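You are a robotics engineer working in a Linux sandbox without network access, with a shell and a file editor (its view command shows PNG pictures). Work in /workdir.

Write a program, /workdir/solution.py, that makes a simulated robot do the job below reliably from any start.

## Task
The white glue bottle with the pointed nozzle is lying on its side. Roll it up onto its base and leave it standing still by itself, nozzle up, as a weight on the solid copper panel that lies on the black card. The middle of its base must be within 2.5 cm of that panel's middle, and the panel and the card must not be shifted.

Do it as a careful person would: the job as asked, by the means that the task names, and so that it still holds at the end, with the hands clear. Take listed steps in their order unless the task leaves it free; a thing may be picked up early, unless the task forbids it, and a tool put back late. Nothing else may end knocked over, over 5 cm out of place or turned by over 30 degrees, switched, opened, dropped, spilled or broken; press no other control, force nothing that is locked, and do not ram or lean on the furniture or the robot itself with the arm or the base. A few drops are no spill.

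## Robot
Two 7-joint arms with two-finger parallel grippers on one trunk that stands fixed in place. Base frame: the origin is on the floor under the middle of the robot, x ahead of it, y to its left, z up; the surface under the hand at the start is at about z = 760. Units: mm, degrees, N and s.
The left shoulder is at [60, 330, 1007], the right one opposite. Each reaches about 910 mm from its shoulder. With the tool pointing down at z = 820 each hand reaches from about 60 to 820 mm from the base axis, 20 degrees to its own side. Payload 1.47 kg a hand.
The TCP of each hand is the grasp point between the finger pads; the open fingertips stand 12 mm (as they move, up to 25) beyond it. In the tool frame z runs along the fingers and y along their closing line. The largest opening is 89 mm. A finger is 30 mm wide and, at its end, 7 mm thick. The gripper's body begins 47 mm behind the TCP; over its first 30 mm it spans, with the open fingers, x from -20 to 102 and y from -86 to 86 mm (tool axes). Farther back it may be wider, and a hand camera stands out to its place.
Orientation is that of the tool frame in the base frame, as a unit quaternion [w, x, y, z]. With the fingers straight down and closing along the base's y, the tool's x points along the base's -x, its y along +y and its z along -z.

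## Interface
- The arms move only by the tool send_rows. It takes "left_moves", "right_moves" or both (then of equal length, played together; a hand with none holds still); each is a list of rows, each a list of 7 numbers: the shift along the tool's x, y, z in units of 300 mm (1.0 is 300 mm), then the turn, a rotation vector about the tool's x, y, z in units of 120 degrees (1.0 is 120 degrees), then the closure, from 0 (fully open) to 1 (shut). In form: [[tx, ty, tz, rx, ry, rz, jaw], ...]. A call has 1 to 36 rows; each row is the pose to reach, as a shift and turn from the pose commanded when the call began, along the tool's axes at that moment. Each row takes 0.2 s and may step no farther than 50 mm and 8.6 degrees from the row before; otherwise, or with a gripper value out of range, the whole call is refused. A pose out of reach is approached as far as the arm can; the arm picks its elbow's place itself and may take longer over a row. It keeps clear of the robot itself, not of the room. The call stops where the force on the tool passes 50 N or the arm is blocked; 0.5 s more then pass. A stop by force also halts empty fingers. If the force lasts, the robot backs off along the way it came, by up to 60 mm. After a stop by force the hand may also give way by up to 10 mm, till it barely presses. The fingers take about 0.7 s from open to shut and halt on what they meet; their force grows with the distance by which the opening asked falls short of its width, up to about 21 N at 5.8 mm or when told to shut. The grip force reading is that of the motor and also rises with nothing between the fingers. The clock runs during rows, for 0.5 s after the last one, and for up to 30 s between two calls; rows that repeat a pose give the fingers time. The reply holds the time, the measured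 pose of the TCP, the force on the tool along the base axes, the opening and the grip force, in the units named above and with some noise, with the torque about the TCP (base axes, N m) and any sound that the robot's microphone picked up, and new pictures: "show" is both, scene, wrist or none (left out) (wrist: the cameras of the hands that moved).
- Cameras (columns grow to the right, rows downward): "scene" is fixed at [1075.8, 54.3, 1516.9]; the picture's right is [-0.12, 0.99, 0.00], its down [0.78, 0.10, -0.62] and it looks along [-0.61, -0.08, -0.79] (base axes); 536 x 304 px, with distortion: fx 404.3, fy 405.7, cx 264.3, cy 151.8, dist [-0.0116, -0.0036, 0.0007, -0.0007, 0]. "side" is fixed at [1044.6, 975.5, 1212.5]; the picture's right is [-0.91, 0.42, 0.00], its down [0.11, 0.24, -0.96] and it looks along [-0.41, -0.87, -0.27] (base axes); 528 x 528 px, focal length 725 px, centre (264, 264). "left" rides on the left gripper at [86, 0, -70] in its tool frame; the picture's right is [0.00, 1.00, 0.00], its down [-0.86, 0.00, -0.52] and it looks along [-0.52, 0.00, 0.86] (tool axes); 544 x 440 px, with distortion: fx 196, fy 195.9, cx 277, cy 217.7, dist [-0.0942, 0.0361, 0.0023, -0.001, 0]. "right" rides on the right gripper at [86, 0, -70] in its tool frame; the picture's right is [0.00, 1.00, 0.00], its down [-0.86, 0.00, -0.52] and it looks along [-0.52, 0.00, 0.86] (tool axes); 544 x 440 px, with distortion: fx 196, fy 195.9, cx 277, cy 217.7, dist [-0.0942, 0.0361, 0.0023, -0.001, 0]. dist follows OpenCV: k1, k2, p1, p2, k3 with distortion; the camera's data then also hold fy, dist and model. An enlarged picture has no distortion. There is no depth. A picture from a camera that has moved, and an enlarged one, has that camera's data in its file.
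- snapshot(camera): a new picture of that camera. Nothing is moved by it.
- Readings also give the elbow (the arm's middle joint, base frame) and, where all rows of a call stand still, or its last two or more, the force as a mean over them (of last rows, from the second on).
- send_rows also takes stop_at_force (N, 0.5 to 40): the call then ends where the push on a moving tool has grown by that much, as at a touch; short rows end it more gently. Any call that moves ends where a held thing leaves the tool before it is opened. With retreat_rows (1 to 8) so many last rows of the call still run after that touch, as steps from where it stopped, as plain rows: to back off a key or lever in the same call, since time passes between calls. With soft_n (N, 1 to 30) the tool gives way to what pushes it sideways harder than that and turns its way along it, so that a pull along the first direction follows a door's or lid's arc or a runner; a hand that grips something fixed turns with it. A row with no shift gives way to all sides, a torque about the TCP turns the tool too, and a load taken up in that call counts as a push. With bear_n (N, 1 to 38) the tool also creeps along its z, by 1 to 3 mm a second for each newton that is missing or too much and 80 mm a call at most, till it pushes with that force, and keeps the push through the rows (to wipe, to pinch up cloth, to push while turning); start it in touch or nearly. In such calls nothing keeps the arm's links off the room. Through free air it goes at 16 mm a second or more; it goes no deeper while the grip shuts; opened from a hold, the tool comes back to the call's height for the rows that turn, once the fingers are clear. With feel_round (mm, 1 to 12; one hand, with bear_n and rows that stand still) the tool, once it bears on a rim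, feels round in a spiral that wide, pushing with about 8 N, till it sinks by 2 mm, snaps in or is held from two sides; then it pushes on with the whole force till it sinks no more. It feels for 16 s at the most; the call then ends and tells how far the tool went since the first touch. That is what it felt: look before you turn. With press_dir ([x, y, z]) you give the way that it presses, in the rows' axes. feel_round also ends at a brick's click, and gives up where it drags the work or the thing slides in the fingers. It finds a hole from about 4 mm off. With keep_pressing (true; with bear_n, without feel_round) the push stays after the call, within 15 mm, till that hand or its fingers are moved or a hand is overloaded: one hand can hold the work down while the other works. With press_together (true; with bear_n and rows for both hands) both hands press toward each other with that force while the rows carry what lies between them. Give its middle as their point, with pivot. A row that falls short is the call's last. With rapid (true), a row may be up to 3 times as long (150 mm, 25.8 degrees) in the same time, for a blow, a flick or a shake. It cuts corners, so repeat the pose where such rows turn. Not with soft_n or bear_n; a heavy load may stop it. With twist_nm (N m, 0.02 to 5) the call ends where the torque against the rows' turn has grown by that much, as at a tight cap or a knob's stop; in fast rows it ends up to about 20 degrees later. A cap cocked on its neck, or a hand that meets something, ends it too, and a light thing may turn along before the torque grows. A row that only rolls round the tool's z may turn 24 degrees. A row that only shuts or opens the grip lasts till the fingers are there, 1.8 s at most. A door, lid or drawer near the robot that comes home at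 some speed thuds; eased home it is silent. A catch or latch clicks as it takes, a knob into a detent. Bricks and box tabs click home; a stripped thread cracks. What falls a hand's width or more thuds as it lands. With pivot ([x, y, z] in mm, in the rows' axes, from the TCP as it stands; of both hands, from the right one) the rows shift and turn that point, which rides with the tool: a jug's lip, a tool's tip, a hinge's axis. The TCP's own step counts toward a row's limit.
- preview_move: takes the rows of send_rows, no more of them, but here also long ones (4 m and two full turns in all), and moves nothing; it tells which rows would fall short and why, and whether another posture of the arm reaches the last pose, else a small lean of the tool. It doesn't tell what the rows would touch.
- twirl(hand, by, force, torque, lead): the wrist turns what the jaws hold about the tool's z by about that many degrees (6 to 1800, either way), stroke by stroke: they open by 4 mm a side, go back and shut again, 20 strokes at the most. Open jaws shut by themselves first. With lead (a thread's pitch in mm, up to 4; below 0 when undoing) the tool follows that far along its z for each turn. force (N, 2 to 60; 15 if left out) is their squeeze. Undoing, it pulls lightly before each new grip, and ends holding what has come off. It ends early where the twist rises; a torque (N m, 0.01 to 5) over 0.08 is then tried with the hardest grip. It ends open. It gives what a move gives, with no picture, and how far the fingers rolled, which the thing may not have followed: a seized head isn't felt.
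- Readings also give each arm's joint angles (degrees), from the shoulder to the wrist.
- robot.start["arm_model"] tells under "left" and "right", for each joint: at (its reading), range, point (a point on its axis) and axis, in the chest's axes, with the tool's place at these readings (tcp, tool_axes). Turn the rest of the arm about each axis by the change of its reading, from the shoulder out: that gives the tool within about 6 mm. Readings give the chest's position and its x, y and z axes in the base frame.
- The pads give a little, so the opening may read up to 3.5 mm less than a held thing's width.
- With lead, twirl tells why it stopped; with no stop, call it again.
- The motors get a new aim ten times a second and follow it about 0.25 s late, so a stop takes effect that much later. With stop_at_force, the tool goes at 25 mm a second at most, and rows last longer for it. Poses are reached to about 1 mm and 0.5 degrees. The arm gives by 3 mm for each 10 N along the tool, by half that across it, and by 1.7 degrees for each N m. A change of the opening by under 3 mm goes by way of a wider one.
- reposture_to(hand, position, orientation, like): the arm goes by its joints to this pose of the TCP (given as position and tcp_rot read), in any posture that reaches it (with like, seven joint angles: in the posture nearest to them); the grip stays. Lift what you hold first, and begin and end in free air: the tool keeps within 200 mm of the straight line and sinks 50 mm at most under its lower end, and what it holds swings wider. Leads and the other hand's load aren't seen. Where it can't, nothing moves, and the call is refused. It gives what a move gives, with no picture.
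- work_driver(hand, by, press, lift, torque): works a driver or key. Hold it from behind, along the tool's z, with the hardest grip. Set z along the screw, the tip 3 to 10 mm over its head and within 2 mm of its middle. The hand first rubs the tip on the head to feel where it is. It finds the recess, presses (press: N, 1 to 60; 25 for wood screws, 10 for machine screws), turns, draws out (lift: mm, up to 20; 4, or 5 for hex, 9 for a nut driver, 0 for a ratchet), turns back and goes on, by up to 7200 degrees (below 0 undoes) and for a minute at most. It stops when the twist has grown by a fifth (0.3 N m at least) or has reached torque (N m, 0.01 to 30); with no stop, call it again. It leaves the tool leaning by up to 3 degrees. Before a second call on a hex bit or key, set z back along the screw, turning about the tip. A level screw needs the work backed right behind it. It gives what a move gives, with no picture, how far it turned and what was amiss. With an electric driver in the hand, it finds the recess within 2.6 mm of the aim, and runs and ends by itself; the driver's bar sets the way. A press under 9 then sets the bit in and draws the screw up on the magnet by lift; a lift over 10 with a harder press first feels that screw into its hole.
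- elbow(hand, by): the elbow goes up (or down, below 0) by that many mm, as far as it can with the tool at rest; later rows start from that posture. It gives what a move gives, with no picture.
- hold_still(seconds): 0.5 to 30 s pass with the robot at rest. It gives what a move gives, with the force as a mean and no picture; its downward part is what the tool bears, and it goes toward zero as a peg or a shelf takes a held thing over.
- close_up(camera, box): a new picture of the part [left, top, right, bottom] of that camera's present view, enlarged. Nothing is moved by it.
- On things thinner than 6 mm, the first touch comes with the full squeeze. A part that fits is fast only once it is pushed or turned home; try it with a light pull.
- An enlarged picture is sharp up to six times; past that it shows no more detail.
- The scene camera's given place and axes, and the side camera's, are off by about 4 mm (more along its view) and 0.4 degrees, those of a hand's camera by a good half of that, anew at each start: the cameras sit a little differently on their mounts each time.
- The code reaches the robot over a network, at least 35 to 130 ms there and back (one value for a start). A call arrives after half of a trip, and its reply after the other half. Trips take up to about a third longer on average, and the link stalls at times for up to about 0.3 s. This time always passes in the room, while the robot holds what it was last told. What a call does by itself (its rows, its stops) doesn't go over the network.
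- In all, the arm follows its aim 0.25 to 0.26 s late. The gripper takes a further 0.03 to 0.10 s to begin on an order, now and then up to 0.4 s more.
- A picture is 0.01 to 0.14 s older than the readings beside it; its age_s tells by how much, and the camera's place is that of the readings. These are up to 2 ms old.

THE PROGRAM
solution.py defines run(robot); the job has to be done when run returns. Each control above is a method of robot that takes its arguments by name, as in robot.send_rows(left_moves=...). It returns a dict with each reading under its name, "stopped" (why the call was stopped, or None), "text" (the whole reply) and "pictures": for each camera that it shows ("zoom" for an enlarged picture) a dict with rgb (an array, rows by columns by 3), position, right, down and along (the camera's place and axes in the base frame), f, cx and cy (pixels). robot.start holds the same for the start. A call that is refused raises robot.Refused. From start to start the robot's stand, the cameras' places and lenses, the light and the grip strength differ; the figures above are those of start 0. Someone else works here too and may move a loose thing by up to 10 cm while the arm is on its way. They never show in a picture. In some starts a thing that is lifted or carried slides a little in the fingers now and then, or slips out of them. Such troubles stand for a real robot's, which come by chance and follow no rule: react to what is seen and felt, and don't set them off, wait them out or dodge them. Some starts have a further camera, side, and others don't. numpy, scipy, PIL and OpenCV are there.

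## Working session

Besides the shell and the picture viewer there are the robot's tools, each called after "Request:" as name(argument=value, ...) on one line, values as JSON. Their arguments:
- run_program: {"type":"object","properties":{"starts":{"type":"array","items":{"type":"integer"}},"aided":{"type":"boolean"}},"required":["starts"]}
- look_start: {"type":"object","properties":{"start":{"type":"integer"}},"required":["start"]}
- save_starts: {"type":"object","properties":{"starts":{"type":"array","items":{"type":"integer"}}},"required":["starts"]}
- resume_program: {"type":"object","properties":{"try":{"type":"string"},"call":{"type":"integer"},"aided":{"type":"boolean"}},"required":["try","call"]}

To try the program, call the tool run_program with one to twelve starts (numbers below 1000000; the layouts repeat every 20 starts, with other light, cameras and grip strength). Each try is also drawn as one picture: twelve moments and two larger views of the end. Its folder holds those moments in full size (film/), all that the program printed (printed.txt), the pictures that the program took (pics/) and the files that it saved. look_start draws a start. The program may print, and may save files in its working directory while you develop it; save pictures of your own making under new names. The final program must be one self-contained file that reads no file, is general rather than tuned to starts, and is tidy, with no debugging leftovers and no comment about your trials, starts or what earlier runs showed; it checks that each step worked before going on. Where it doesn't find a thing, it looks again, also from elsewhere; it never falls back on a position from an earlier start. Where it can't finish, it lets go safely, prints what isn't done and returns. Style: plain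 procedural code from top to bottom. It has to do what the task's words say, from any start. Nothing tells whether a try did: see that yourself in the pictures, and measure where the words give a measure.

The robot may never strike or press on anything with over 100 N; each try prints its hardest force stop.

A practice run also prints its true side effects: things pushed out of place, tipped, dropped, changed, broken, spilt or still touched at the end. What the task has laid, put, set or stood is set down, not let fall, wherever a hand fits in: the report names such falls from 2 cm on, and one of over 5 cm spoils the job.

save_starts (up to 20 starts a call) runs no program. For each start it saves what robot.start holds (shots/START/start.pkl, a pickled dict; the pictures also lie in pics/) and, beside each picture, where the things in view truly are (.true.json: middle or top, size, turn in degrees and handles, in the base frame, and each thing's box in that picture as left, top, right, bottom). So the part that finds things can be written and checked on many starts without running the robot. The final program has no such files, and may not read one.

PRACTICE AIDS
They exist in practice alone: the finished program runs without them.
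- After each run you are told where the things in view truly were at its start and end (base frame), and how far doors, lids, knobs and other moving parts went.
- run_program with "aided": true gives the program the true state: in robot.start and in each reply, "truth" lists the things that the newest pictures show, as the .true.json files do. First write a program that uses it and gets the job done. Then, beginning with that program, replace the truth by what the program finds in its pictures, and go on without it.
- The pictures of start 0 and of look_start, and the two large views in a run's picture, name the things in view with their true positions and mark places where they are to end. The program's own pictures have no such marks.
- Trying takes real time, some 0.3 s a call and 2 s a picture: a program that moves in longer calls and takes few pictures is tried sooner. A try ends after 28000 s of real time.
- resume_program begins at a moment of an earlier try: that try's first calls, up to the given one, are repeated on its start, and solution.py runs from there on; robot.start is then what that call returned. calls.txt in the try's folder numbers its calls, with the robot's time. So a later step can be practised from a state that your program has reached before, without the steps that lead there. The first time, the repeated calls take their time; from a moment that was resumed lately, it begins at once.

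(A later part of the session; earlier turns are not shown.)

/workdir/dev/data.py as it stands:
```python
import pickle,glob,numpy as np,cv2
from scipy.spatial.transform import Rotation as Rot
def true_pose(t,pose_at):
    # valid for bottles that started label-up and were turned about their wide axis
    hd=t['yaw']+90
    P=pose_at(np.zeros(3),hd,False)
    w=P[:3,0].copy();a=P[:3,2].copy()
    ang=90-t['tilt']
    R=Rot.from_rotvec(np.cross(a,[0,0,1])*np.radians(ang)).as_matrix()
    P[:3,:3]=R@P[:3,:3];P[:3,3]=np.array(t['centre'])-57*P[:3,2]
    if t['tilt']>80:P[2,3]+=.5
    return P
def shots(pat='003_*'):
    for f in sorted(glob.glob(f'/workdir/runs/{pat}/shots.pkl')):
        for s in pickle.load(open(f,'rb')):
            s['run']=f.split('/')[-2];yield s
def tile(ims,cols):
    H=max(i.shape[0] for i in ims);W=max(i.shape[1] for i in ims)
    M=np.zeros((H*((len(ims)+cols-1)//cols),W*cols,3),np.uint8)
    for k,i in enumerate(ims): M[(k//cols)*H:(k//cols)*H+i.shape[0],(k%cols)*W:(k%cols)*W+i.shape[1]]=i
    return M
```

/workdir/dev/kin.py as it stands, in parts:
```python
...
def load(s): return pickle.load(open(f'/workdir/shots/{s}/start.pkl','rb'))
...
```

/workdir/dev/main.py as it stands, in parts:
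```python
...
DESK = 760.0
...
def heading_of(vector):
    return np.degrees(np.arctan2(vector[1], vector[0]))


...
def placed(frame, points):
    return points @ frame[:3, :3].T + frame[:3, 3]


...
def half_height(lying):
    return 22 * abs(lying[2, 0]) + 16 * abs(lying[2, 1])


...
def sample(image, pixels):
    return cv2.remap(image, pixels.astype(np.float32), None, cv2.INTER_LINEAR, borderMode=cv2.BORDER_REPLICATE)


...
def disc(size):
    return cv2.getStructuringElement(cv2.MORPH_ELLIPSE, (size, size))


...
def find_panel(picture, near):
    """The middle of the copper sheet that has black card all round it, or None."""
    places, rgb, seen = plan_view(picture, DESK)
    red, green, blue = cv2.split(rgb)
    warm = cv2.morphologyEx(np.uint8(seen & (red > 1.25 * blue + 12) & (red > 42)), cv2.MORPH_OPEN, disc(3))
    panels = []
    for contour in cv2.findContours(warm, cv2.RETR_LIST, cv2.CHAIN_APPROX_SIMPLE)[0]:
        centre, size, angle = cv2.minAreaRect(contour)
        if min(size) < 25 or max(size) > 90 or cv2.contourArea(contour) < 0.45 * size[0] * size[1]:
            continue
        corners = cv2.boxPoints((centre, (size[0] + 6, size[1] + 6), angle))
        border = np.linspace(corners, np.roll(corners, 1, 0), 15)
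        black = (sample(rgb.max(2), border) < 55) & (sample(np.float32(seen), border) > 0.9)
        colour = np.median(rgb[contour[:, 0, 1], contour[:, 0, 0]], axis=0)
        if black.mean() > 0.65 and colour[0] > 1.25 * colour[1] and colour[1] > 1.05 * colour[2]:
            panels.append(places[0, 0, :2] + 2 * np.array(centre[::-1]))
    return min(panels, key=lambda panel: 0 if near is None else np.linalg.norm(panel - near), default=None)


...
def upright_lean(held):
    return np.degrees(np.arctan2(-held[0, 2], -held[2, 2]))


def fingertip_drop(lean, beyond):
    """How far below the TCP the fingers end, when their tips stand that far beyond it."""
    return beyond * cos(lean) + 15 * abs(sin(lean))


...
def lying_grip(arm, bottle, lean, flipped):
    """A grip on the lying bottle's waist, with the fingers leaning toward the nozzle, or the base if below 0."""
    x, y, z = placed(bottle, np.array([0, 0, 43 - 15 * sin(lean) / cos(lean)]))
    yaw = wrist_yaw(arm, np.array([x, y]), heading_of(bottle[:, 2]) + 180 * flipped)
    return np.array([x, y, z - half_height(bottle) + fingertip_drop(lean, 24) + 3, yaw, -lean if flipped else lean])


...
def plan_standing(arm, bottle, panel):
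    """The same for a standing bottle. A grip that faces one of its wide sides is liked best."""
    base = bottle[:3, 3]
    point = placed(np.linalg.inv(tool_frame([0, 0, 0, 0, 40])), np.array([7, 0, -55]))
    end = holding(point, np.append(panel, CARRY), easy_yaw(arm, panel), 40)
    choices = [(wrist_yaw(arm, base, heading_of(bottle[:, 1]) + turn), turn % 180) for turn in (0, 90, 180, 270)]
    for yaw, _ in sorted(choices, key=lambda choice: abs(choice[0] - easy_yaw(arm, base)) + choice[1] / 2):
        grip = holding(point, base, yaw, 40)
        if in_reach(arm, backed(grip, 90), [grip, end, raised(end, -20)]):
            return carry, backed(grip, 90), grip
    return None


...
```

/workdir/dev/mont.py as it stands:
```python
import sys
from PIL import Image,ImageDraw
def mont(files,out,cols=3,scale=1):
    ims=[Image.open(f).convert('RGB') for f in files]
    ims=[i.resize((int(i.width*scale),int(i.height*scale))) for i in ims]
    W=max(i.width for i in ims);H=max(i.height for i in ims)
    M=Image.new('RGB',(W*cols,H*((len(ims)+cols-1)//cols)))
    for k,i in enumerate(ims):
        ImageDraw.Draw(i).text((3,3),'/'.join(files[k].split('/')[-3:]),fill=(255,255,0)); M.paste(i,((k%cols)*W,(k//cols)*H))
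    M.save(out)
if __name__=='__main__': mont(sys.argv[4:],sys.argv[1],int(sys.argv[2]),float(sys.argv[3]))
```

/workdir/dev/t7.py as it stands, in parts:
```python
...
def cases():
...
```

View /tmp/a.png

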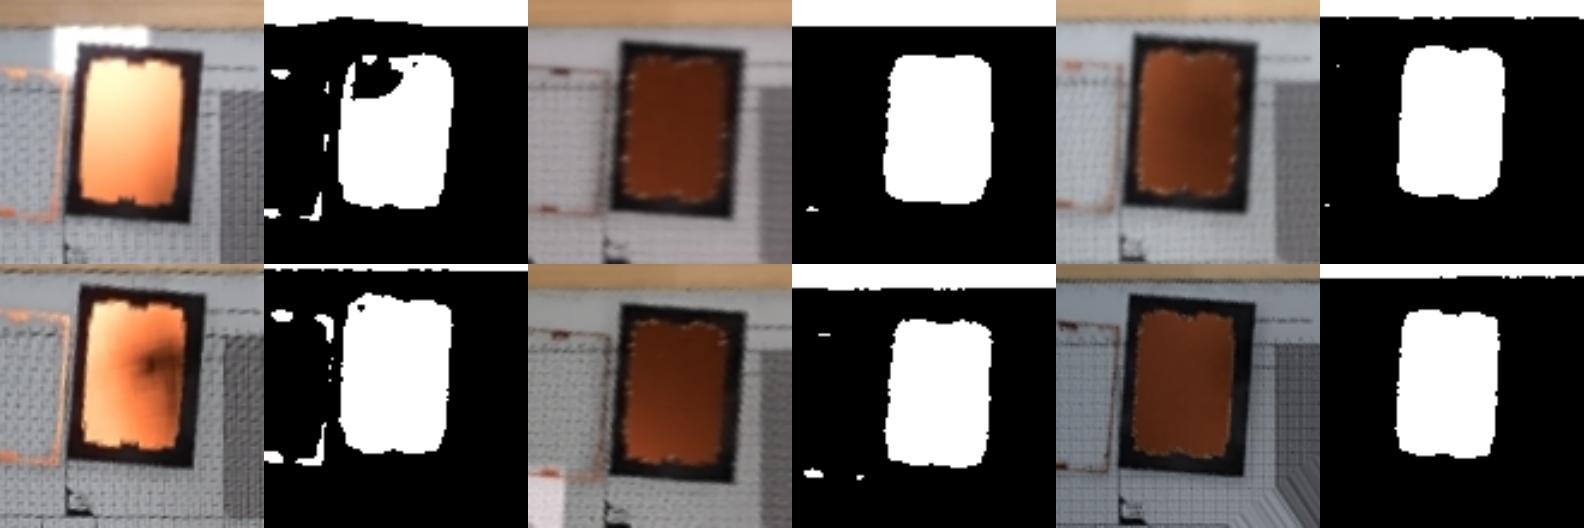

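```bash
cd /workdir/dev; python3 - <<'E'
s=open('main.py').read()
s=s.replace("""    warm = cv2.morphologyEx(np.uint8(seen & (red > 1.25 * blue + 12) & (red > 42)), cv2.MORPH_OPEN, disc(3))
    panels = []
    for contour in cv2.findContours(warm, cv2.RETR_LIST, cv2.CHAIN_APPROX_SIMPLE)[0]:
""","""    warm = seen & (red > 1.25 * blue + 12) & (red > 42) & (red > 0.45 * cv2.dilate(red, disc(5)))
    warm = cv2.morphologyEx(np.uint8(warm), cv2.MORPH_OPEN, disc(3))
    black = np.float32(seen & (cv2.erode(rgb.max(2), disc(5)) < 58))
    panels = []
    for contour in cv2.findContours(warm, cv2.RETR_LIST, cv2.CHAIN_APPROX_SIMPLE)[0]:
""")
s=s.replace("""        corners = cv2.boxPoints((centre, (size[0] + 6, size[1] + 6), angle))
        border = np.linspace(corners, np.roll(corners, 1, 0), 15)
        black = (sample(rgb.max(2), border) < 55) & (sample(np.float32(seen), border) > 0.9)
""","""        corners = cv2.boxPoints((centre, (size[0] + 5, size[1] + 5), angle))
        border = sample(black, np.linspace(corners, np.roll(corners, 1, 0), 15))
""").replace("if black.mean() > 0.65 and","if border.mean() > 0.65 and")
s=s.replace("""    return np.array([x, y, z - half_height(bottle) + fingertip_drop(lean, 24) + 3, yaw, -lean if flipped else lean])
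""","""    level = max(z - half_height(bottle), DESK)
    return np.array([x, y, level + fingertip_drop(lean, 24) + 3, yaw, -lean if flipped else lean])
""").replace("    base = bottle[:3, 3]\n    point =","    base = np.append(bottle[:2, 3], max(bottle[2, 3], DESK))\n    point =")
open('main.py','w').write(s)
E
cat > t9.py <<'E'
import sys;sys.argv=['x','1000']
exec(open('t7.py').read())
out=[]
for name,pic,T,p,near in cases():
    P=m.find_panel(pic,None)
    if not name.endswith(('ah','bh','b0')):out.append('%s %s'%(name,None if P is None else P-p['centre'][:2]))
    elif P is not None and np.linalg.norm(P-p['centre'][:2])>20:out.append('BAD '+name)
print('; '.join(out))
E
python3 t9.py
cat > hook.py <<'E'


# ---- development logging
import sys as _sys, time as _time
_G = globals(); _S = {'truth': None, 't': 0}
np.set_printoptions(precision=1, suppress=True, linewidth=200)
def _true(name):
    for t in _S['truth'] or []:
        if t['name'] == name: return t
def _tb():
    t = _true('craft glue bottle')
    return '' if t is None else 'TRUE %s yaw %s tilt %s foot %s' % (t['centre'], t['yaw'] + 90, t['tilt'], t['foot_top_z'][0])
def _pose(B):
    return None if B is None else '%s hd %.0f tilt %.0f spin %.1f' % (placed(B, np.array([0, 0, 57.])), heading_of(B[:, 2] if B[2, 2] < .7 else -B[:, 1]), np.degrees(np.arccos(min(1, B[2, 2]))), B[2, 0])
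class _R:
    def __init__(s, r): s.r = r; s.start = r.start; s.Refused = r.Refused; _S['truth'] = r.start.get('truth')
    def __getattr__(s, n):
        f = getattr(s.r, n)
        def g(**k):
            r = f(**k)
            if n == 'snapshot' and 'truth' in r: _S['truth'] = r['truth']
            if 'time_s' in r: _S['t'] = r['time_s']
            if n == 'preview_move' and 'every row' not in r['text']: print('   preview', r['text'][:150].replace('\n', ' '), file=_LOG)
            if n in ('send_rows', 'reposture_to'):
                h = k.get('hand') or ('left' if 'left_moves' in k else 'right')
                print('   %s %s t=%s' % (n[:4], h[0], r['time_s']), r[h + '_position'], 'w', r[h + '_width'], 'F', r[h + '_wrist_force'], 'J', np.round(r[h + '_joint angles']).astype(int), (r['stopped'] or '')[:100], 'REACH' if 'reach' in r['text'] else '', file=_LOG)
            return r
        return g
def _wrap(name, show, loud=False):
    f = _G[name]
    def g(*a, **k):
        t = _time.time(); r = f(*a, **k)
        line = '%s t=%s (%.1fs) %s' % (name, _S['t'], _time.time() - t, show(r, *a))
        print(line, file=_LOG); _LOG.flush()
        return r
    _G[name] = g
_refine = refine
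def refine(*a):
    r = _refine(*a); _S['m'] = max(r[0], _S.get('m', 0)); return r
def _m():
    m = _S.get('m', 0); _S['m'] = 0; return 'merit %.2f' % m
_wrap('find_bottle', lambda r, *a: '%s %s %s' % (_pose(r), _m(), _tb()))
_wrap('find_panel', lambda r, *a: '%s %s' % (r, (_true('copper spacer panel') or {}).get('centre', '')))
_wrap('see_held', lambda r, arm, held, tilt: '%s %s %s' % (None if r is None else '%s d=%s up %.0f' % (_pose(arm['frame'] @ r), r[:3, 3] - held[:3, 3], upright_lean(r)), _m(), _tb()))
_wrap('straddle', lambda r, arm, *a: '%s cam %.1f' % (r, arm['camera_error']))
_wrap('clutter', lambda r, p, s: '%s %.2f' % (s, r))
for _n in ('draw_near', 'roll_up', 'carry', 'put_down', 'choose_stage'): _wrap(_n, lambda r, *a: r)
_run = run
def run(robot):
    _G['_LOG'] = open('log.txt', 'w')
    if 'prepare' in _G: robot = prepare(_R(robot))
    _run(_R(robot)); _LOG.flush()
E
cat main.py hook.py > ../solution.py
```

```text
scene0 [-3. -3.]; side0 [ -9. -17.]; scene1 [-2. -1.]; side1 [-4.  3.]; scene2 [-5. 10.]; side2 [-6. -7.]; scene3 [-1. -5.]; side3 [12. 17.]; scene4 [-15.   1.]; side4 [ -2. -13.]; scene5 [-2. -3.]; side5 [-4.  5.]; scene6 [-8. -5.]; side6 [12. -3.]; scene7 [-5. 10.]; side7 [ -6. -14.]; scene8 [-8.  3.]; side8 [ -9. -18.]; scene9 [-5. -1.]; side9 [8. 3.]; scene10 [-14.   5.]; side10 [-11.  -8.]; scene11 [-3. -5.]; side11 [-11.  18.]; scene12 [-1. 12.]; side12 [ -4. -13.]; scene13 [-5. 11.]; side13 [-3. -7.]; scene14 [-0. -3.]; side14 [-0. -7.]; scene15 [ 2. -0.]; side15 [-13. -15.]; scene16 [-10.  -2.]; side16 [-11. -13.]; scene17 [-12.  -6.]; side17 [-2.  3.]; scene18 [-19.  -0.]; side18 [-5. 24.]; scene19 [ -1. -11.]; side19 [-3.  8.]; 003_start0a0 [3. 2.]; 003_start0end [9. 3.]; 003_start1a0 [4. 1.]; 003_start16a0 [ 4. -2.]; 003_start16end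 [13.  1.]; 003_start19a0 [4. 8.]; 003_start19end [2. 2.]; 003_start2a0 [ 3. -2.]; 003_start2end None; 003_start3a0 [2. 1.]; 003_start3end [11.  2.]
```

Request:
run_program(starts=[1], aided=true)

```text
start 1: the program ran to its end; ended at 152 s after 111 calls; force stops 0; side effects: none; picture: runs/005_start1/film.png
truly, at the start (base frame, mm): craft glue bottle middle [808.0, -195.0, 780.0], turned -99.0 degrees; copper spacer panel middle [687.0, 45.0, 766.0], turned -93.0 degrees; black card panel middle [687.0, 47.0, 765.0], turned -94.0 degrees
truly, at the end (base frame, mm): craft glue bottle middle [689.0, 46.0, 823.0], turned -84.0 degrees; copper spacer panel middle [687.0, 45.0, 766.0], turned -93.0 degrees
truly, parts that move: tweezer leg turns from 0 (shut) to 4 (open) degrees: -0 at the start, -0 to -0 on the way, -0 at the end
The glue bottle stands on the copper panel.
```

```bash
cd /workdir; cut -c1-210 runs/005_start1/log.txt
```

```text
   repo l t=1.7 [329.5, 430.5, 1049.7] w 88.5 F [0.2, -0.3, 0.4] J [  -7  -39  -10  136   -6   82 -143]  
   repo r t=4.2 [329.4, -429.9, 1049.8] w 88.7 F [-1.2, -0.1, -0.2] J [  -7  -39  -10  136   -6   82 -143]  
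find_panel t=4.2 (0.2s) [685.   44.4] [687.0, 45.0, 766.0]
find_bottle t=4.2 (4.2s) [ 806.5 -200.6  767.4] hd -8 tilt 90 spin -0.0 merit 1.49 TRUE [808.0, -195.0, 780.0] yaw -9.0 tilt 90 foot 764.0
   send r t=12.0 [449.9, -138.1, 934.1] w 88.7 F [-0.4, -0.4, -0.4] J [  13  -15   17  144  -12   34 -138]  
clutter t=12.0 (0.0s) [ 451.  -139.3] 0.28
clutter t=12.0 (0.0s) [ 477.9 -126.2] 0.27
clutter t=12.0 (0.0s) [402.8 -62.2] 0.33
clutter t=12.0 (0.0s) [426.4 -43.7] 0.38
clutter t=12.0 (0.0s) [ 482.1 -224.8] 0.21
clutter t=12.0 (0.0s) [ 511.2 -217.5] 0.25
clutter t=12.0 (0.0s) [ 494.7 -314.8] 0.22
clutter t=12.0 (0.0s) [ 524.7 -313.8] 0.48
choose_stage t=12.0 (5.4s) [ 451.  -139.3]
   send r t=16.4 [789.2, -201.1, 828.2] w 88.7 F [-0.4, -0.5, -0.2] J [   6   60    9   52  -13   60 -156]  
find_bottle t=16.4 (1.7s) [ 808.3 -196.8  779.3] hd -9 tilt 90 spin -0.0 merit 1.55 TRUE [808.0, -195.0, 780.0] yaw -9.0 tilt 90 foot 764.0
   send r t=19.0 [792.0, -193.9, 832.8] w 88.7 F [-0.4, 0.5, -0.9] J [   7   60    9   50  -13   61 -155]  
   send r t=21.2 [792.8, -194.4, 793.5] w 88.7 F [-0.3, -0.2, 0.8] J [   7   64    9   50  -14   57 -154]  
   send r t=23.9 [793.0, -193.9, 779.9] w 88.7 F [-0.5, 0.5, 0.3] J [   7   65    9   49  -14   57 -154] stopped in row 11 (right hand): the force on the tool changed by as much as was asked; the commanded 
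   send r t=24.9 [791.1, -193.6, 793.5] w 88.7 F [0.7, 0.6, 0.2] J [   7   62    9   52  -14   56 -153]  
straddle t=24.9 (4.2s) 765.4775842988495 cam 0.0
   send r t=26.1 [791.5, -194.2, 794.5] w 40.5 F [-0.9, -0.7, 0.7] J [   7   63    9   52  -14   57 -154]  
   send r t=26.9 [791.3, -193.8, 796.3] w 40.5 F [-0.2, 0.4, -1.0] J [   7   62    9   52  -14   56 -153]  
   send r t=41.2 [450.0, -139.4, 798.0] w 40.5 F [0.7, -0.6, -0.1] J [  10    7   16  143  -19   22 -133]  
draw_near t=41.2 (17.2s) None
   send r t=43.0 [450.6, -139.3, 794.1] w 40.5 F [-0.4, 0.5, -0.3] J [  10    8   16  143  -20   22 -133] stopped in row 6 (right hand): the force on the tool changed by as much as was asked; the commanded  
   send r t=44.0 [450.7, -139.3, 794.2] w 52.6 F [0.7, 0.3, 0.0] J [  10    8   16  143  -20   22 -133]  
   send r t=45.2 [450.7, -139.3, 794.2] w 88.8 F [-0.1, 0.7, 0.3] J [  10    8   16  143  -20   22 -133]  
   send r t=46.7 [434.7, -139.2, 882.7] w 88.8 F [0.2, -0.4, 0.1] J [  10   -8   18  143   -5   36 -144]  
put_down t=46.7 (4.3s) [ 450.7 -139.3]
find_bottle t=46.7 (2.3s) [ 468.7 -142.   773.9] hd -4 tilt 90 spin -0.0 merit 1.71 TRUE [469.0, -140.0, 775.0] yaw -4.0 tilt 90 foot 759.0
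   send r t=52.2 [470.7, -141.4, 830.5] w 88.8 F [0.4, -1.1, -0.1] J [   7   42   13   85    8   96 -158]  
find_bottle t=52.2 (1.9s) [ 466.5 -141.8  775. ] hd -4 tilt 90 spin -0.0 merit 1.79 TRUE [469.0, -140.0, 775.0] yaw -4.0 tilt 90 foot 759.0
   send r t=54.9 [466.9, -142.2, 831.2] w 88.8 F [0.4, 0.3, 1.2] J [   7   41   13   86    8   96 -158]  
   send r t=57.1 [467.3, -142.0, 789.7] w 88.8 F [-0.3, 0.7, -0.3] J [   7   45   13   87    7   91 -159]  
   send r t=59.5 [467.7, -142.1, 779.4] w 88.8 F [-0.7, -0.2, 0.6] J [   7   46   13   87    7   90 -159] stopped in row 9 (right hand): the force on the tool changed by as much as was asked; the commanded  
   send r t=60.3 [466.8, -141.7, 790.7] w 88.8 F [0.6, 0.4, -0.4] J [   7   45   13   87    7   91 -159]  
straddle t=60.3 (3.3s) 760.3081169079632 cam -1.4
   send r t=62.0 [467.7, -142.0, 791.2] w 40.6 F [-0.1, -0.1, 0.0] J [   7   45   13   87    7   91 -159]  
see_held t=62.0 (1.2s) [ 466.7 -143.5  776.2] hd -4 tilt 90 spin -0.0 d=[-0.  -1.6  0.1] up 45 merit 1.36 TRUE [469.0, -142.0, 776.0] yaw -5.0 tilt 90 foot 759.0
   send r t=64.6 [442.2, -140.5, 820.0] w 39.8 F [0.3, 0.1, -0.6] J [   9   13   15  126    4   53 -154]  
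see_held t=64.6 (1.5s) [ 449.1 -142.8  807.1] hd -4 tilt 56 spin 0.0 d=[-1.1 -0.3  0.9] up 43 merit 1.32 TRUE [451.0, -141.0, 807.0] yaw -3.0 tilt 57 foot 762.0
   send r t=67.3 [407.1, -137.5, 827.8] w 39.8 F [0.3, 0.2, -0.7] J [  10   -6   20  155  -30   18 -119]  
see_held t=67.3 (1.3s) [ 422.8 -140.3  819.8] hd -4 tilt 28 spin -0.0 d=[-1.4 -0.2  0.4] up 47 merit 0.47 TRUE [422.0, -138.0, 822.0] yaw -1.0 tilt 26 foot 763.0
   send r t=69.7 [378.5, -136.4, 821.3] w 39.8 F [-0.4, 0.0, -0.4] J [   0  -10   40  160 -104   24  -37]  
see_held t=69.7 (1.3s) [ 395.9 -139.   821.9] hd -4 tilt 0 spin -0.0 d=[-3.1  0.1  1. ] up 45 merit 0.43 TRUE [394.0, -137.0, 823.0] yaw 0.0 tilt 1 foot 765.0
roll_up t=69.7 (15.8s) None
   send r t=72.3 [379.0, -135.6, 816.2] w 39.8 F [0.0, 0.5, 1.1] J [   0   -8   40  159 -105   26  -36] stopped in row 8 (right hand): the force on the tool changed by as much as was asked; the commanded  
   send r t=73.5 [378.4, -135.6, 815.9] w 53.9 F [-0.1, 1.0, 0.5] J [   0   -8   41  160 -105   26  -35]  
   send r t=74.8 [378.4, -135.6, 815.9] w 88.9 F [1.1, -0.4, 0.1] J [   0   -8   41  160 -105   26  -35]  
   send r t=76.3 [314.3, -132.5, 879.3] w 88.9 F [1.1, 0.0, -0.9] J [ 27 -38  28 174 -55  24 -75]  
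put_down t=76.3 (4.2s) [ 378.4 -135.6]
find_bottle t=76.3 (1.9s) [ 394.3 -138.8  815.6] hd -177 tilt 0 spin 0.0 merit 1.21 TRUE [395.0, -137.0, 817.0] yaw 1.0 tilt 0 foot 760.0
   send r t=82.7 [644.0, 20.4, 935.4] w 88.9 F [0.2, 0.1, -0.5] J [  38   31   -6   86  -11   47 -141]  
find_panel t=82.7 (0.1s) [689.5  44.2] [687.0, 45.0, 766.0]
   send r t=86.9 [329.7, -144.3, 884.7] w 88.9 F [-0.2, 0.1, -0.3] J [ 22 -40  20 176 -48  15 -97]  
find_bottle t=86.9 (2.0s) [ 396.1 -138.8  814.5] hd 0 tilt 0 spin 0.0 merit 1.26 TRUE [395.0, -137.0, 817.0] yaw 1.0 tilt 0 foot 760.0
   send r t=89.8 [331.1, -139.4, 883.1] w 88.9 F [-0.3, 1.1, -0.1] J [ 22 -38  24 174 -48  17 -93]  
   send r t=94.0 [388.7, -137.8, 816.0] w 88.9 F [0.8, -0.1, 0.0] J [-51 -50  82 163 -64 -27 -68]  
   send r t=95.2 [389.0, -137.5, 816.2] w 40.8 F [-0.1, -0.5, 1.3] J [-51 -50  82 162 -64 -26 -67]  
see_held t=95.2 (1.4s) [ 396.  -139.   816.1] hd 0 tilt 0 spin 0.0 d=[-0.9 -0.2 -1.2] up 40 merit 0.57 TRUE [395.0, -137.0, 817.0] yaw 1.0 tilt 0 foot 760.0
   send r t=97.1 [388.8, -138.5, 835.5] w 40.8 F [0.1, -0.3, -0.6] J [-44 -41  73 161 -75 -17 -63]  
see_held t=97.1 (1.2s) [ 394.8 -139.7  835.3] hd -0 tilt 1 spin 0.0 d=[ 1.1  0.4 -0.9] up 40 merit 0.74 TRUE [395.0, -138.0, 837.0] yaw 1.0 tilt 0 foot 779.0
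   send r t=99.7 [422.8, -115.2, 836.9] w 40.8 F [-0.6, -0.2, -0.8] J [-54 -37  82 154 -74 -14 -65]  
see_held t=99.7 (1.2s) [ 429.5 -116.9  836.4] hd 0 tilt 1 spin 0.0 d=[ 1.3 -0.3 -0.7] up 41 merit 0.74 TRUE [429.0, -115.0, 838.0] yaw 1.0 tilt 0 foot 781.0
   send r t=102.3 [457.5, -95.9, 836.3] w 40.8 F [1.1, -0.3, -1.0] J [-65 -32  92 146 -73 -10 -67]  
see_held t=102.3 (1.4s) [464.  -97.9 836. ] hd 0 tilt 1 spin 0.0 d=[ 0.9 -0.5 -0.5] up 40 merit 0.76 TRUE [464.0, -96.0, 837.0] yaw 1.0 tilt 0 foot 780.0
   send r t=104.9 [490.2, -73.3, 836.2] w 40.8 F [-0.8, 0.6, -0.1] J [-77 -28 105 139 -70  -4 -71]  
see_held t=104.9 (1.3s) [497.1 -75.8 836.3] hd -0 tilt 1 spin 0.0 d=[ 0.6 -0.9 -0.8] up 41 merit 0.82 TRUE [497.0, -74.0, 837.0] yaw 1.0 tilt 1 foot 780.0
   send r t=107.6 [525.8, -54.2, 836.2] w 40.8 F [0.1, -0.2, -0.5] J [-92 -26 120 132 -62   0 -80]  
see_held t=107.6 (1.3s) [532.4 -55.7 835.9] hd 0 tilt 1 spin 0.0 d=[ 1.1 -0.  -0.7] up 41 merit 0.80 TRUE [532.0, -54.0, 837.0] yaw 1.0 tilt 0 foot 780.0
   send r t=110.3 [558.1, -30.9, 835.1] w 40.8 F [-0.4, 0.1, -0.2] J [-104  -28  132  125  -55    3  -89]  
see_held t=110.3 (1.4s) [565.2 -32.6 835. ] hd 1 tilt 1 spin -0.0 d=[ 0.4 -0.3 -0.5] up 41 merit 0.92 TRUE [565.0, -31.0, 836.0] yaw 2.0 tilt 0 foot 779.0
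   send r t=112.9 [593.0, -11.3, 836.6] w 40.8 F [-0.4, 0.3, -1.3] J [-113  -31  142  118  -48    6  -96]  
see_held t=112.9 (1.2s) [599.7 -13.  836.4] hd -0 tilt 0 spin 0.0 d=[ 0.3 -0.2 -0.1] up 40 merit 0.83 TRUE [600.0, -11.0, 837.0] yaw 1.0 tilt 0 foot 780.0
   send r t=114.1 [597.4, -7.7, 836.0] w 40.1 F [-0.3, 0.7, -1.0] J [-115  -32  143  116  -47    6  -97]  
see_held t=114.1 (1.1s) [604.8  -9.6 835.7] hd 1 tilt 1 spin 0.0 d=[ 0.4 -0.4 -0.1] up 41 merit 0.85 TRUE [603.0, -8.0, 837.0] yaw 5.0 tilt 1 foot 780.0
   send r t=115.3 [603.5, -4.6, 836.3] w 40.1 F [0.9, 0.2, -1.6] J [-116  -33  144  115  -46    6  -98]  
see_held t=115.3 (1.3s) [609.9  -6.3 835.7] hd 1 tilt 1 spin 0.0 d=[ 1.1 -0.3 -0.3] up 40 merit 0.90 TRUE [609.0, -5.0, 837.0] yaw 5.0 tilt 1 foot 779.0
   send r t=116.6 [607.1, -1.2, 835.9] w 40.1 F [-0.3, -0.7, -0.8] J [-116  -33  145  114  -45    8  -99]  
see_held t=116.6 (1.4s) [613.5  -3.  835.5] hd 0 tilt 1 spin -0.0 d=[ 1.  -0.3 -0.4] up 40 merit 0.84 TRUE [613.0, -1.0, 837.0] yaw 4.0 tilt 1 foot 779.0
   send r t=117.9 [612.5, 3.0, 836.3] w 40.1 F [0.1, -0.6, -0.7] J [-118  -34  147  112  -44    8 -100]  
see_held t=117.9 (1.2s) [619.3   1.4 835.9] hd 0 tilt 1 spin 0.0 d=[ 0.8 -0.2 -0.3] up 41 merit 0.76 TRUE [619.0, 3.0, 837.0] yaw 5.0 tilt 1 foot 780.0
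   send r t=119.1 [618.1, 4.8, 836.6] w 40.1 F [0.7, 1.2, -1.1] J [-119  -34  148  111  -43    8 -101]  
see_held t=119.1 (1.2s) [624.4   3.1 835.7] hd 0 tilt 1 spin 0.0 d=[ 1.4 -0.2 -0.2] up 40 merit 0.83 TRUE [624.0, 5.0, 837.0] yaw 5.0 tilt 1 foot 780.0
   send r t=120.3 [624.1, 8.2, 835.7] w 40.1 F [-0.1, -0.4, -1.1] J [-120  -35  149  110  -42    9 -102]  
see_held t=120.3 (1.3s) [630.7   6.6 835.2] hd 0 tilt 0 spin 0.0 d=[ 0.6 -0.1 -0.1] up 40 merit 0.85 TRUE [630.0, 8.0, 836.0] yaw 5.0 tilt 1 foot 779.0
   send r t=121.5 [628.0, 11.7, 836.3] w 40.1 F [-0.8, -0.1, -0.1] J [-121  -36  150  108  -42    9 -103]  
see_held t=121.5 (1.2s) [634.6   9.9 835.4] hd 1 tilt 1 spin 0.0 d=[ 1.2 -0.3  0. ] up 40 merit 0.78 TRUE [634.0, 12.0, 837.0] yaw 5.0 tilt 1 foot 780.0
   send r t=122.7 [633.3, 14.9, 836.1] w 40.1 F [0.4, -0.2, -1.2] J [-122  -36  151  107  -40   10 -104]  
see_held t=122.7 (1.2s) [640.1  13.3 835.8] hd 0 tilt 0 spin 0.0 d=[ 0.5 -0.1 -0.2] up 40 merit 0.86 TRUE [639.0, 15.0, 837.0] yaw 4.0 tilt 1 foot 780.0
   send r t=124.0 [638.3, 18.1, 835.6] w 40.1 F [-0.4, -0.9, -1.0] J [-123  -37  152  105  -40   10 -104]  
see_held t=124.0 (1.3s) [645.   16.4 835.2] hd 0 tilt 0 spin 0.0 d=[ 0.6 -0.2 -0.1] up 40 merit 0.81 TRUE [644.0, 18.0, 836.0] yaw 4.0 tilt 1 foot 779.0
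   send r t=125.2 [643.9, 21.4, 836.8] w 40.1 F [-0.2, -0.3, -1.0] J [-124  -38  153  104  -39   11 -106]  
see_held t=125.2 (1.3s) [651.   19.7 836.3] hd 1 tilt 0 spin 0.0 d=[ 0.2 -0.3  0.2] up 40 merit 0.77 TRUE [650.0, 21.0, 838.0] yaw 5.0 tilt 1 foot 780.0
   send r t=126.5 [648.5, 24.3, 835.3] w 40.1 F [-0.2, 0.6, -0.4] J [-125  -39  153  102  -38   12 -106]  
see_held t=126.5 (1.2s) [655.9  22.8 834.8] hd 0 tilt 1 spin 0.0 d=[ 0.8  0.  -0.3] up 41 merit 0.78 TRUE [654.0, 24.0, 836.0] yaw 5.0 tilt 1 foot 779.0
   send r t=127.7 [652.8, 27.1, 836.8] w 40.1 F [-0.1, 0.0, -0.7] J [-126  -39  154  101  -37   12 -107]  
see_held t=127.7 (1.3s) [660.   25.5 836.3] hd 0 tilt 2 spin 0.0 d=[ 1.4 -0.1 -0.7] up 42 merit 0.76 TRUE [659.0, 27.0, 838.0] yaw 5.0 tilt 1 foot 780.0
   send r t=128.9 [658.9, 31.2, 835.5] w 40.1 F [0.8, 0.4, -1.4] J [-127  -40  156   99  -36   13 -109]  
see_held t=128.9 (1.2s) [666.2  28.6 834.8] hd 1 tilt 3 spin -0.0 d=[ 2.  -1.1 -1. ] up 42 merit 0.85 TRUE [665.0, 31.0, 836.0] yaw 5.0 tilt 0 foot 779.0
   send r t=130.1 [664.2, 33.6, 836.8] w 40.1 F [0.1, -0.1, -0.5] J [-127  -41  156   98  -36   14 -109]  
see_held t=130.1 (1.4s) [671.1  31.9 835.8] hd 0 tilt 2 spin 0.0 d=[ 2.2 -0.2 -0.8] up 42 merit 0.83 TRUE [670.0, 34.0, 838.0] yaw 5.0 tilt 1 foot 780.0
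   send r t=131.4 [669.1, 36.6, 836.2] w 40.1 F [-0.6, -0.7, -1.4] J [-128  -42  157   96  -35   14 -110]  
see_held t=131.4 (1.4s) [675.2  34.9 835.8] hd 0 tilt 0 spin 0.0 d=[ 1.1 -0.2 -0.7] up 40 merit 0.79 TRUE [675.0, 37.0, 837.0] yaw 5.0 tilt 1 foot 780.0
   send r t=132.8 [673.3, 40.7, 835.9] w 40.1 F [-1.0, 0.3, 0.3] J [-129  -43  158   95  -34   14 -111]  
see_held t=132.8 (1.3s) [680.   38.8 834.7] hd 1 tilt 2 spin 0.0 d=[ 2.6 -0.5 -0.9] up 42 merit 0.86 TRUE [679.0, 41.0, 837.0] yaw 5.0 tilt 1 foot 779.0
   send r t=134.0 [679.4, 43.1, 836.2] w 40.1 F [-0.8, 0.3, -1.1] J [-130  -44  158   93  -34   15 -112]  
see_held t=134.0 (1.5s) [686.1  41.7 835.7] hd 1 tilt 1 spin 0.0 d=[ 1.3  0.1 -0.6] up 41 merit 0.83 TRUE [686.0, 44.0, 837.0] yaw 5.0 tilt 1 foot 780.0
   send r t=135.2 [683.5, 45.6, 835.8] w 40.1 F [-0.6, 0.4, -1.3] J [-130  -44  159   91  -33   16 -112]  
see_held t=135.2 (1.3s) [690.3  44.  834.9] hd 0 tilt 2 spin 0.0 d=[ 2.4 -0.1 -1.1] up 42 merit 0.78 TRUE [689.0, 46.0, 837.0] yaw 5.0 tilt 1 foot 779.0
carry t=135.2 (68.3s) None
   send r t=139.7 [683.2, 45.3, 822.2] w 40.1 F [0.5, 0.0, 0.0] J [-131  -46  159   91  -36   15 -110] stopped in row 17 (right hand): the force on the tool changed by as much as was asked; the commanded 
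   send r t=140.6 [683.2, 45.3, 822.1] w 53.9 F [0.4, 0.2, 0.1] J [-131  -46  159   91  -36   15 -110]  
   send r t=141.9 [683.2, 45.3, 822.1] w 88.4 F [-0.3, 0.1, -0.3] J [-131  -46  159   91  -36   15 -110]  
   send r t=143.4 [625.4, 44.3, 890.3] w 88.4 F [-0.5, -0.1, -0.1] J [-121  -31  154  104  -35   18 -110]  
put_down t=143.4 (11.1s) [683.2  45.3]
find_bottle t=143.4 (1.2s) [688.7  43.9 821. ] hd 6 tilt 0 spin 0.0 merit 1.49 TRUE [689.0, 46.0, 823.0] yaw 6.0 tilt 0 foot 766.0
   send r t=146.7 [643.8, 18.5, 935.5] w 88.4 F [-0.2, -0.4, -1.2] J [-127  -33  155   86    3   46 -149]  
find_panel t=146.7 (0.1s) [689.4  44. ] [687.0, 45.0, 766.0]
   send r t=151.7 [330.8, -430.9, 1050.8] w 88.4 F [-0.1, 0.1, 0.3] J [-147   50  145  134  -26   90 -121]  
```

View /workdir/runs/005_start1/film.png

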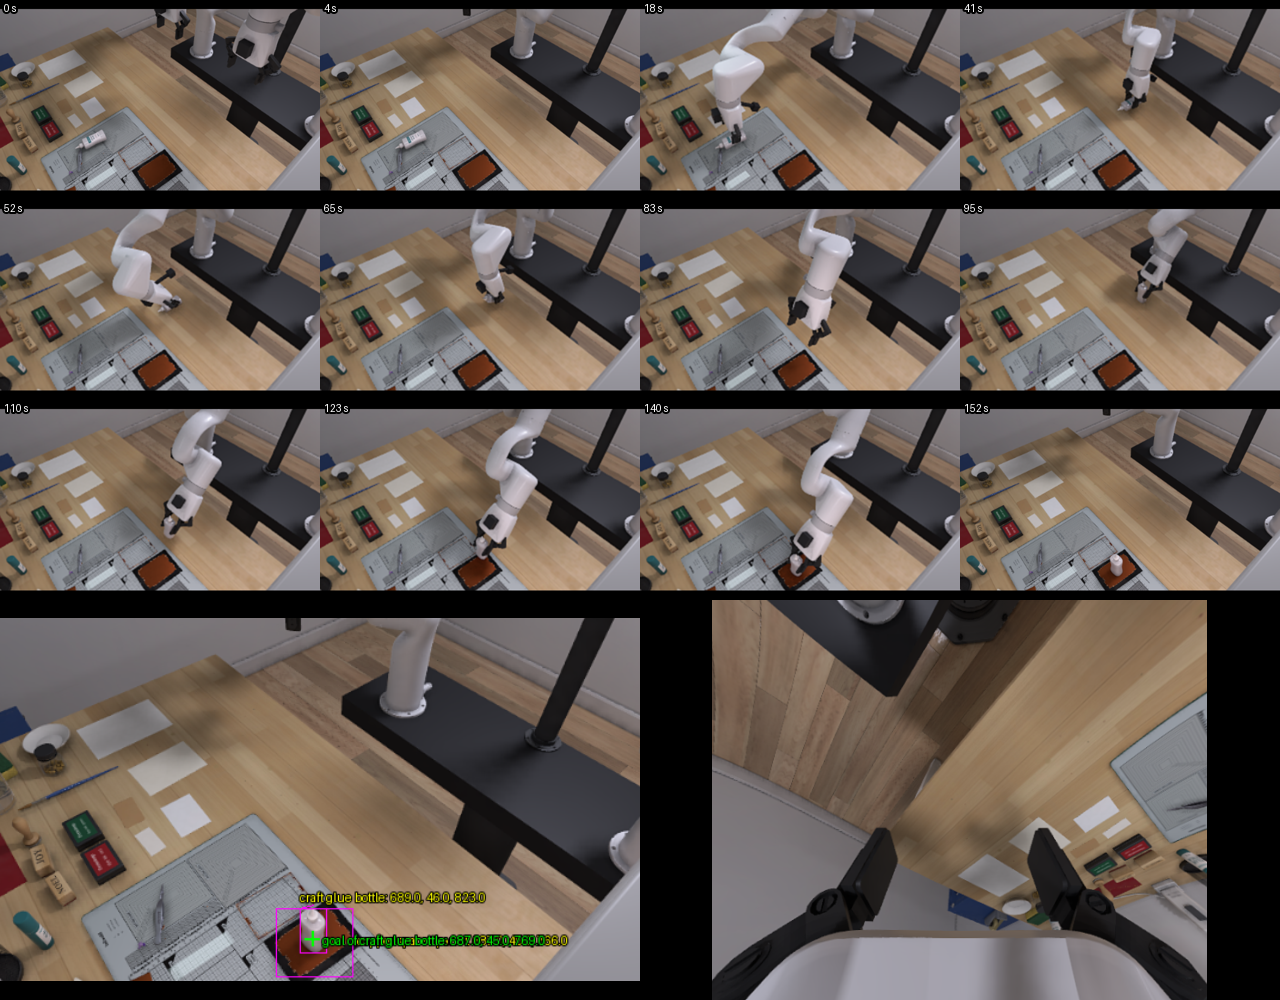

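```bash
cd /workdir; ls runs/005_start1/pics/*right.png | wc -l; python3 dev/mont.py /tmp/m.png 3 1 $(ls runs/005_start1/pics/*right.png | sed -n '6,11p;13,14p;30p'); python3 -c "
import pickle;d=pickle.load(open('shots/0/start.pkl','rb'));print(d['arm_model']['right']['range'])"
```

```text
40
[[-175.0, 175.0], [-116.0, 118.0], [-175.0, 175.0], [-3.0, 181.0], [-175.0, 175.0], [-95.0, 178.0], [-175.0, 175.0]]
```

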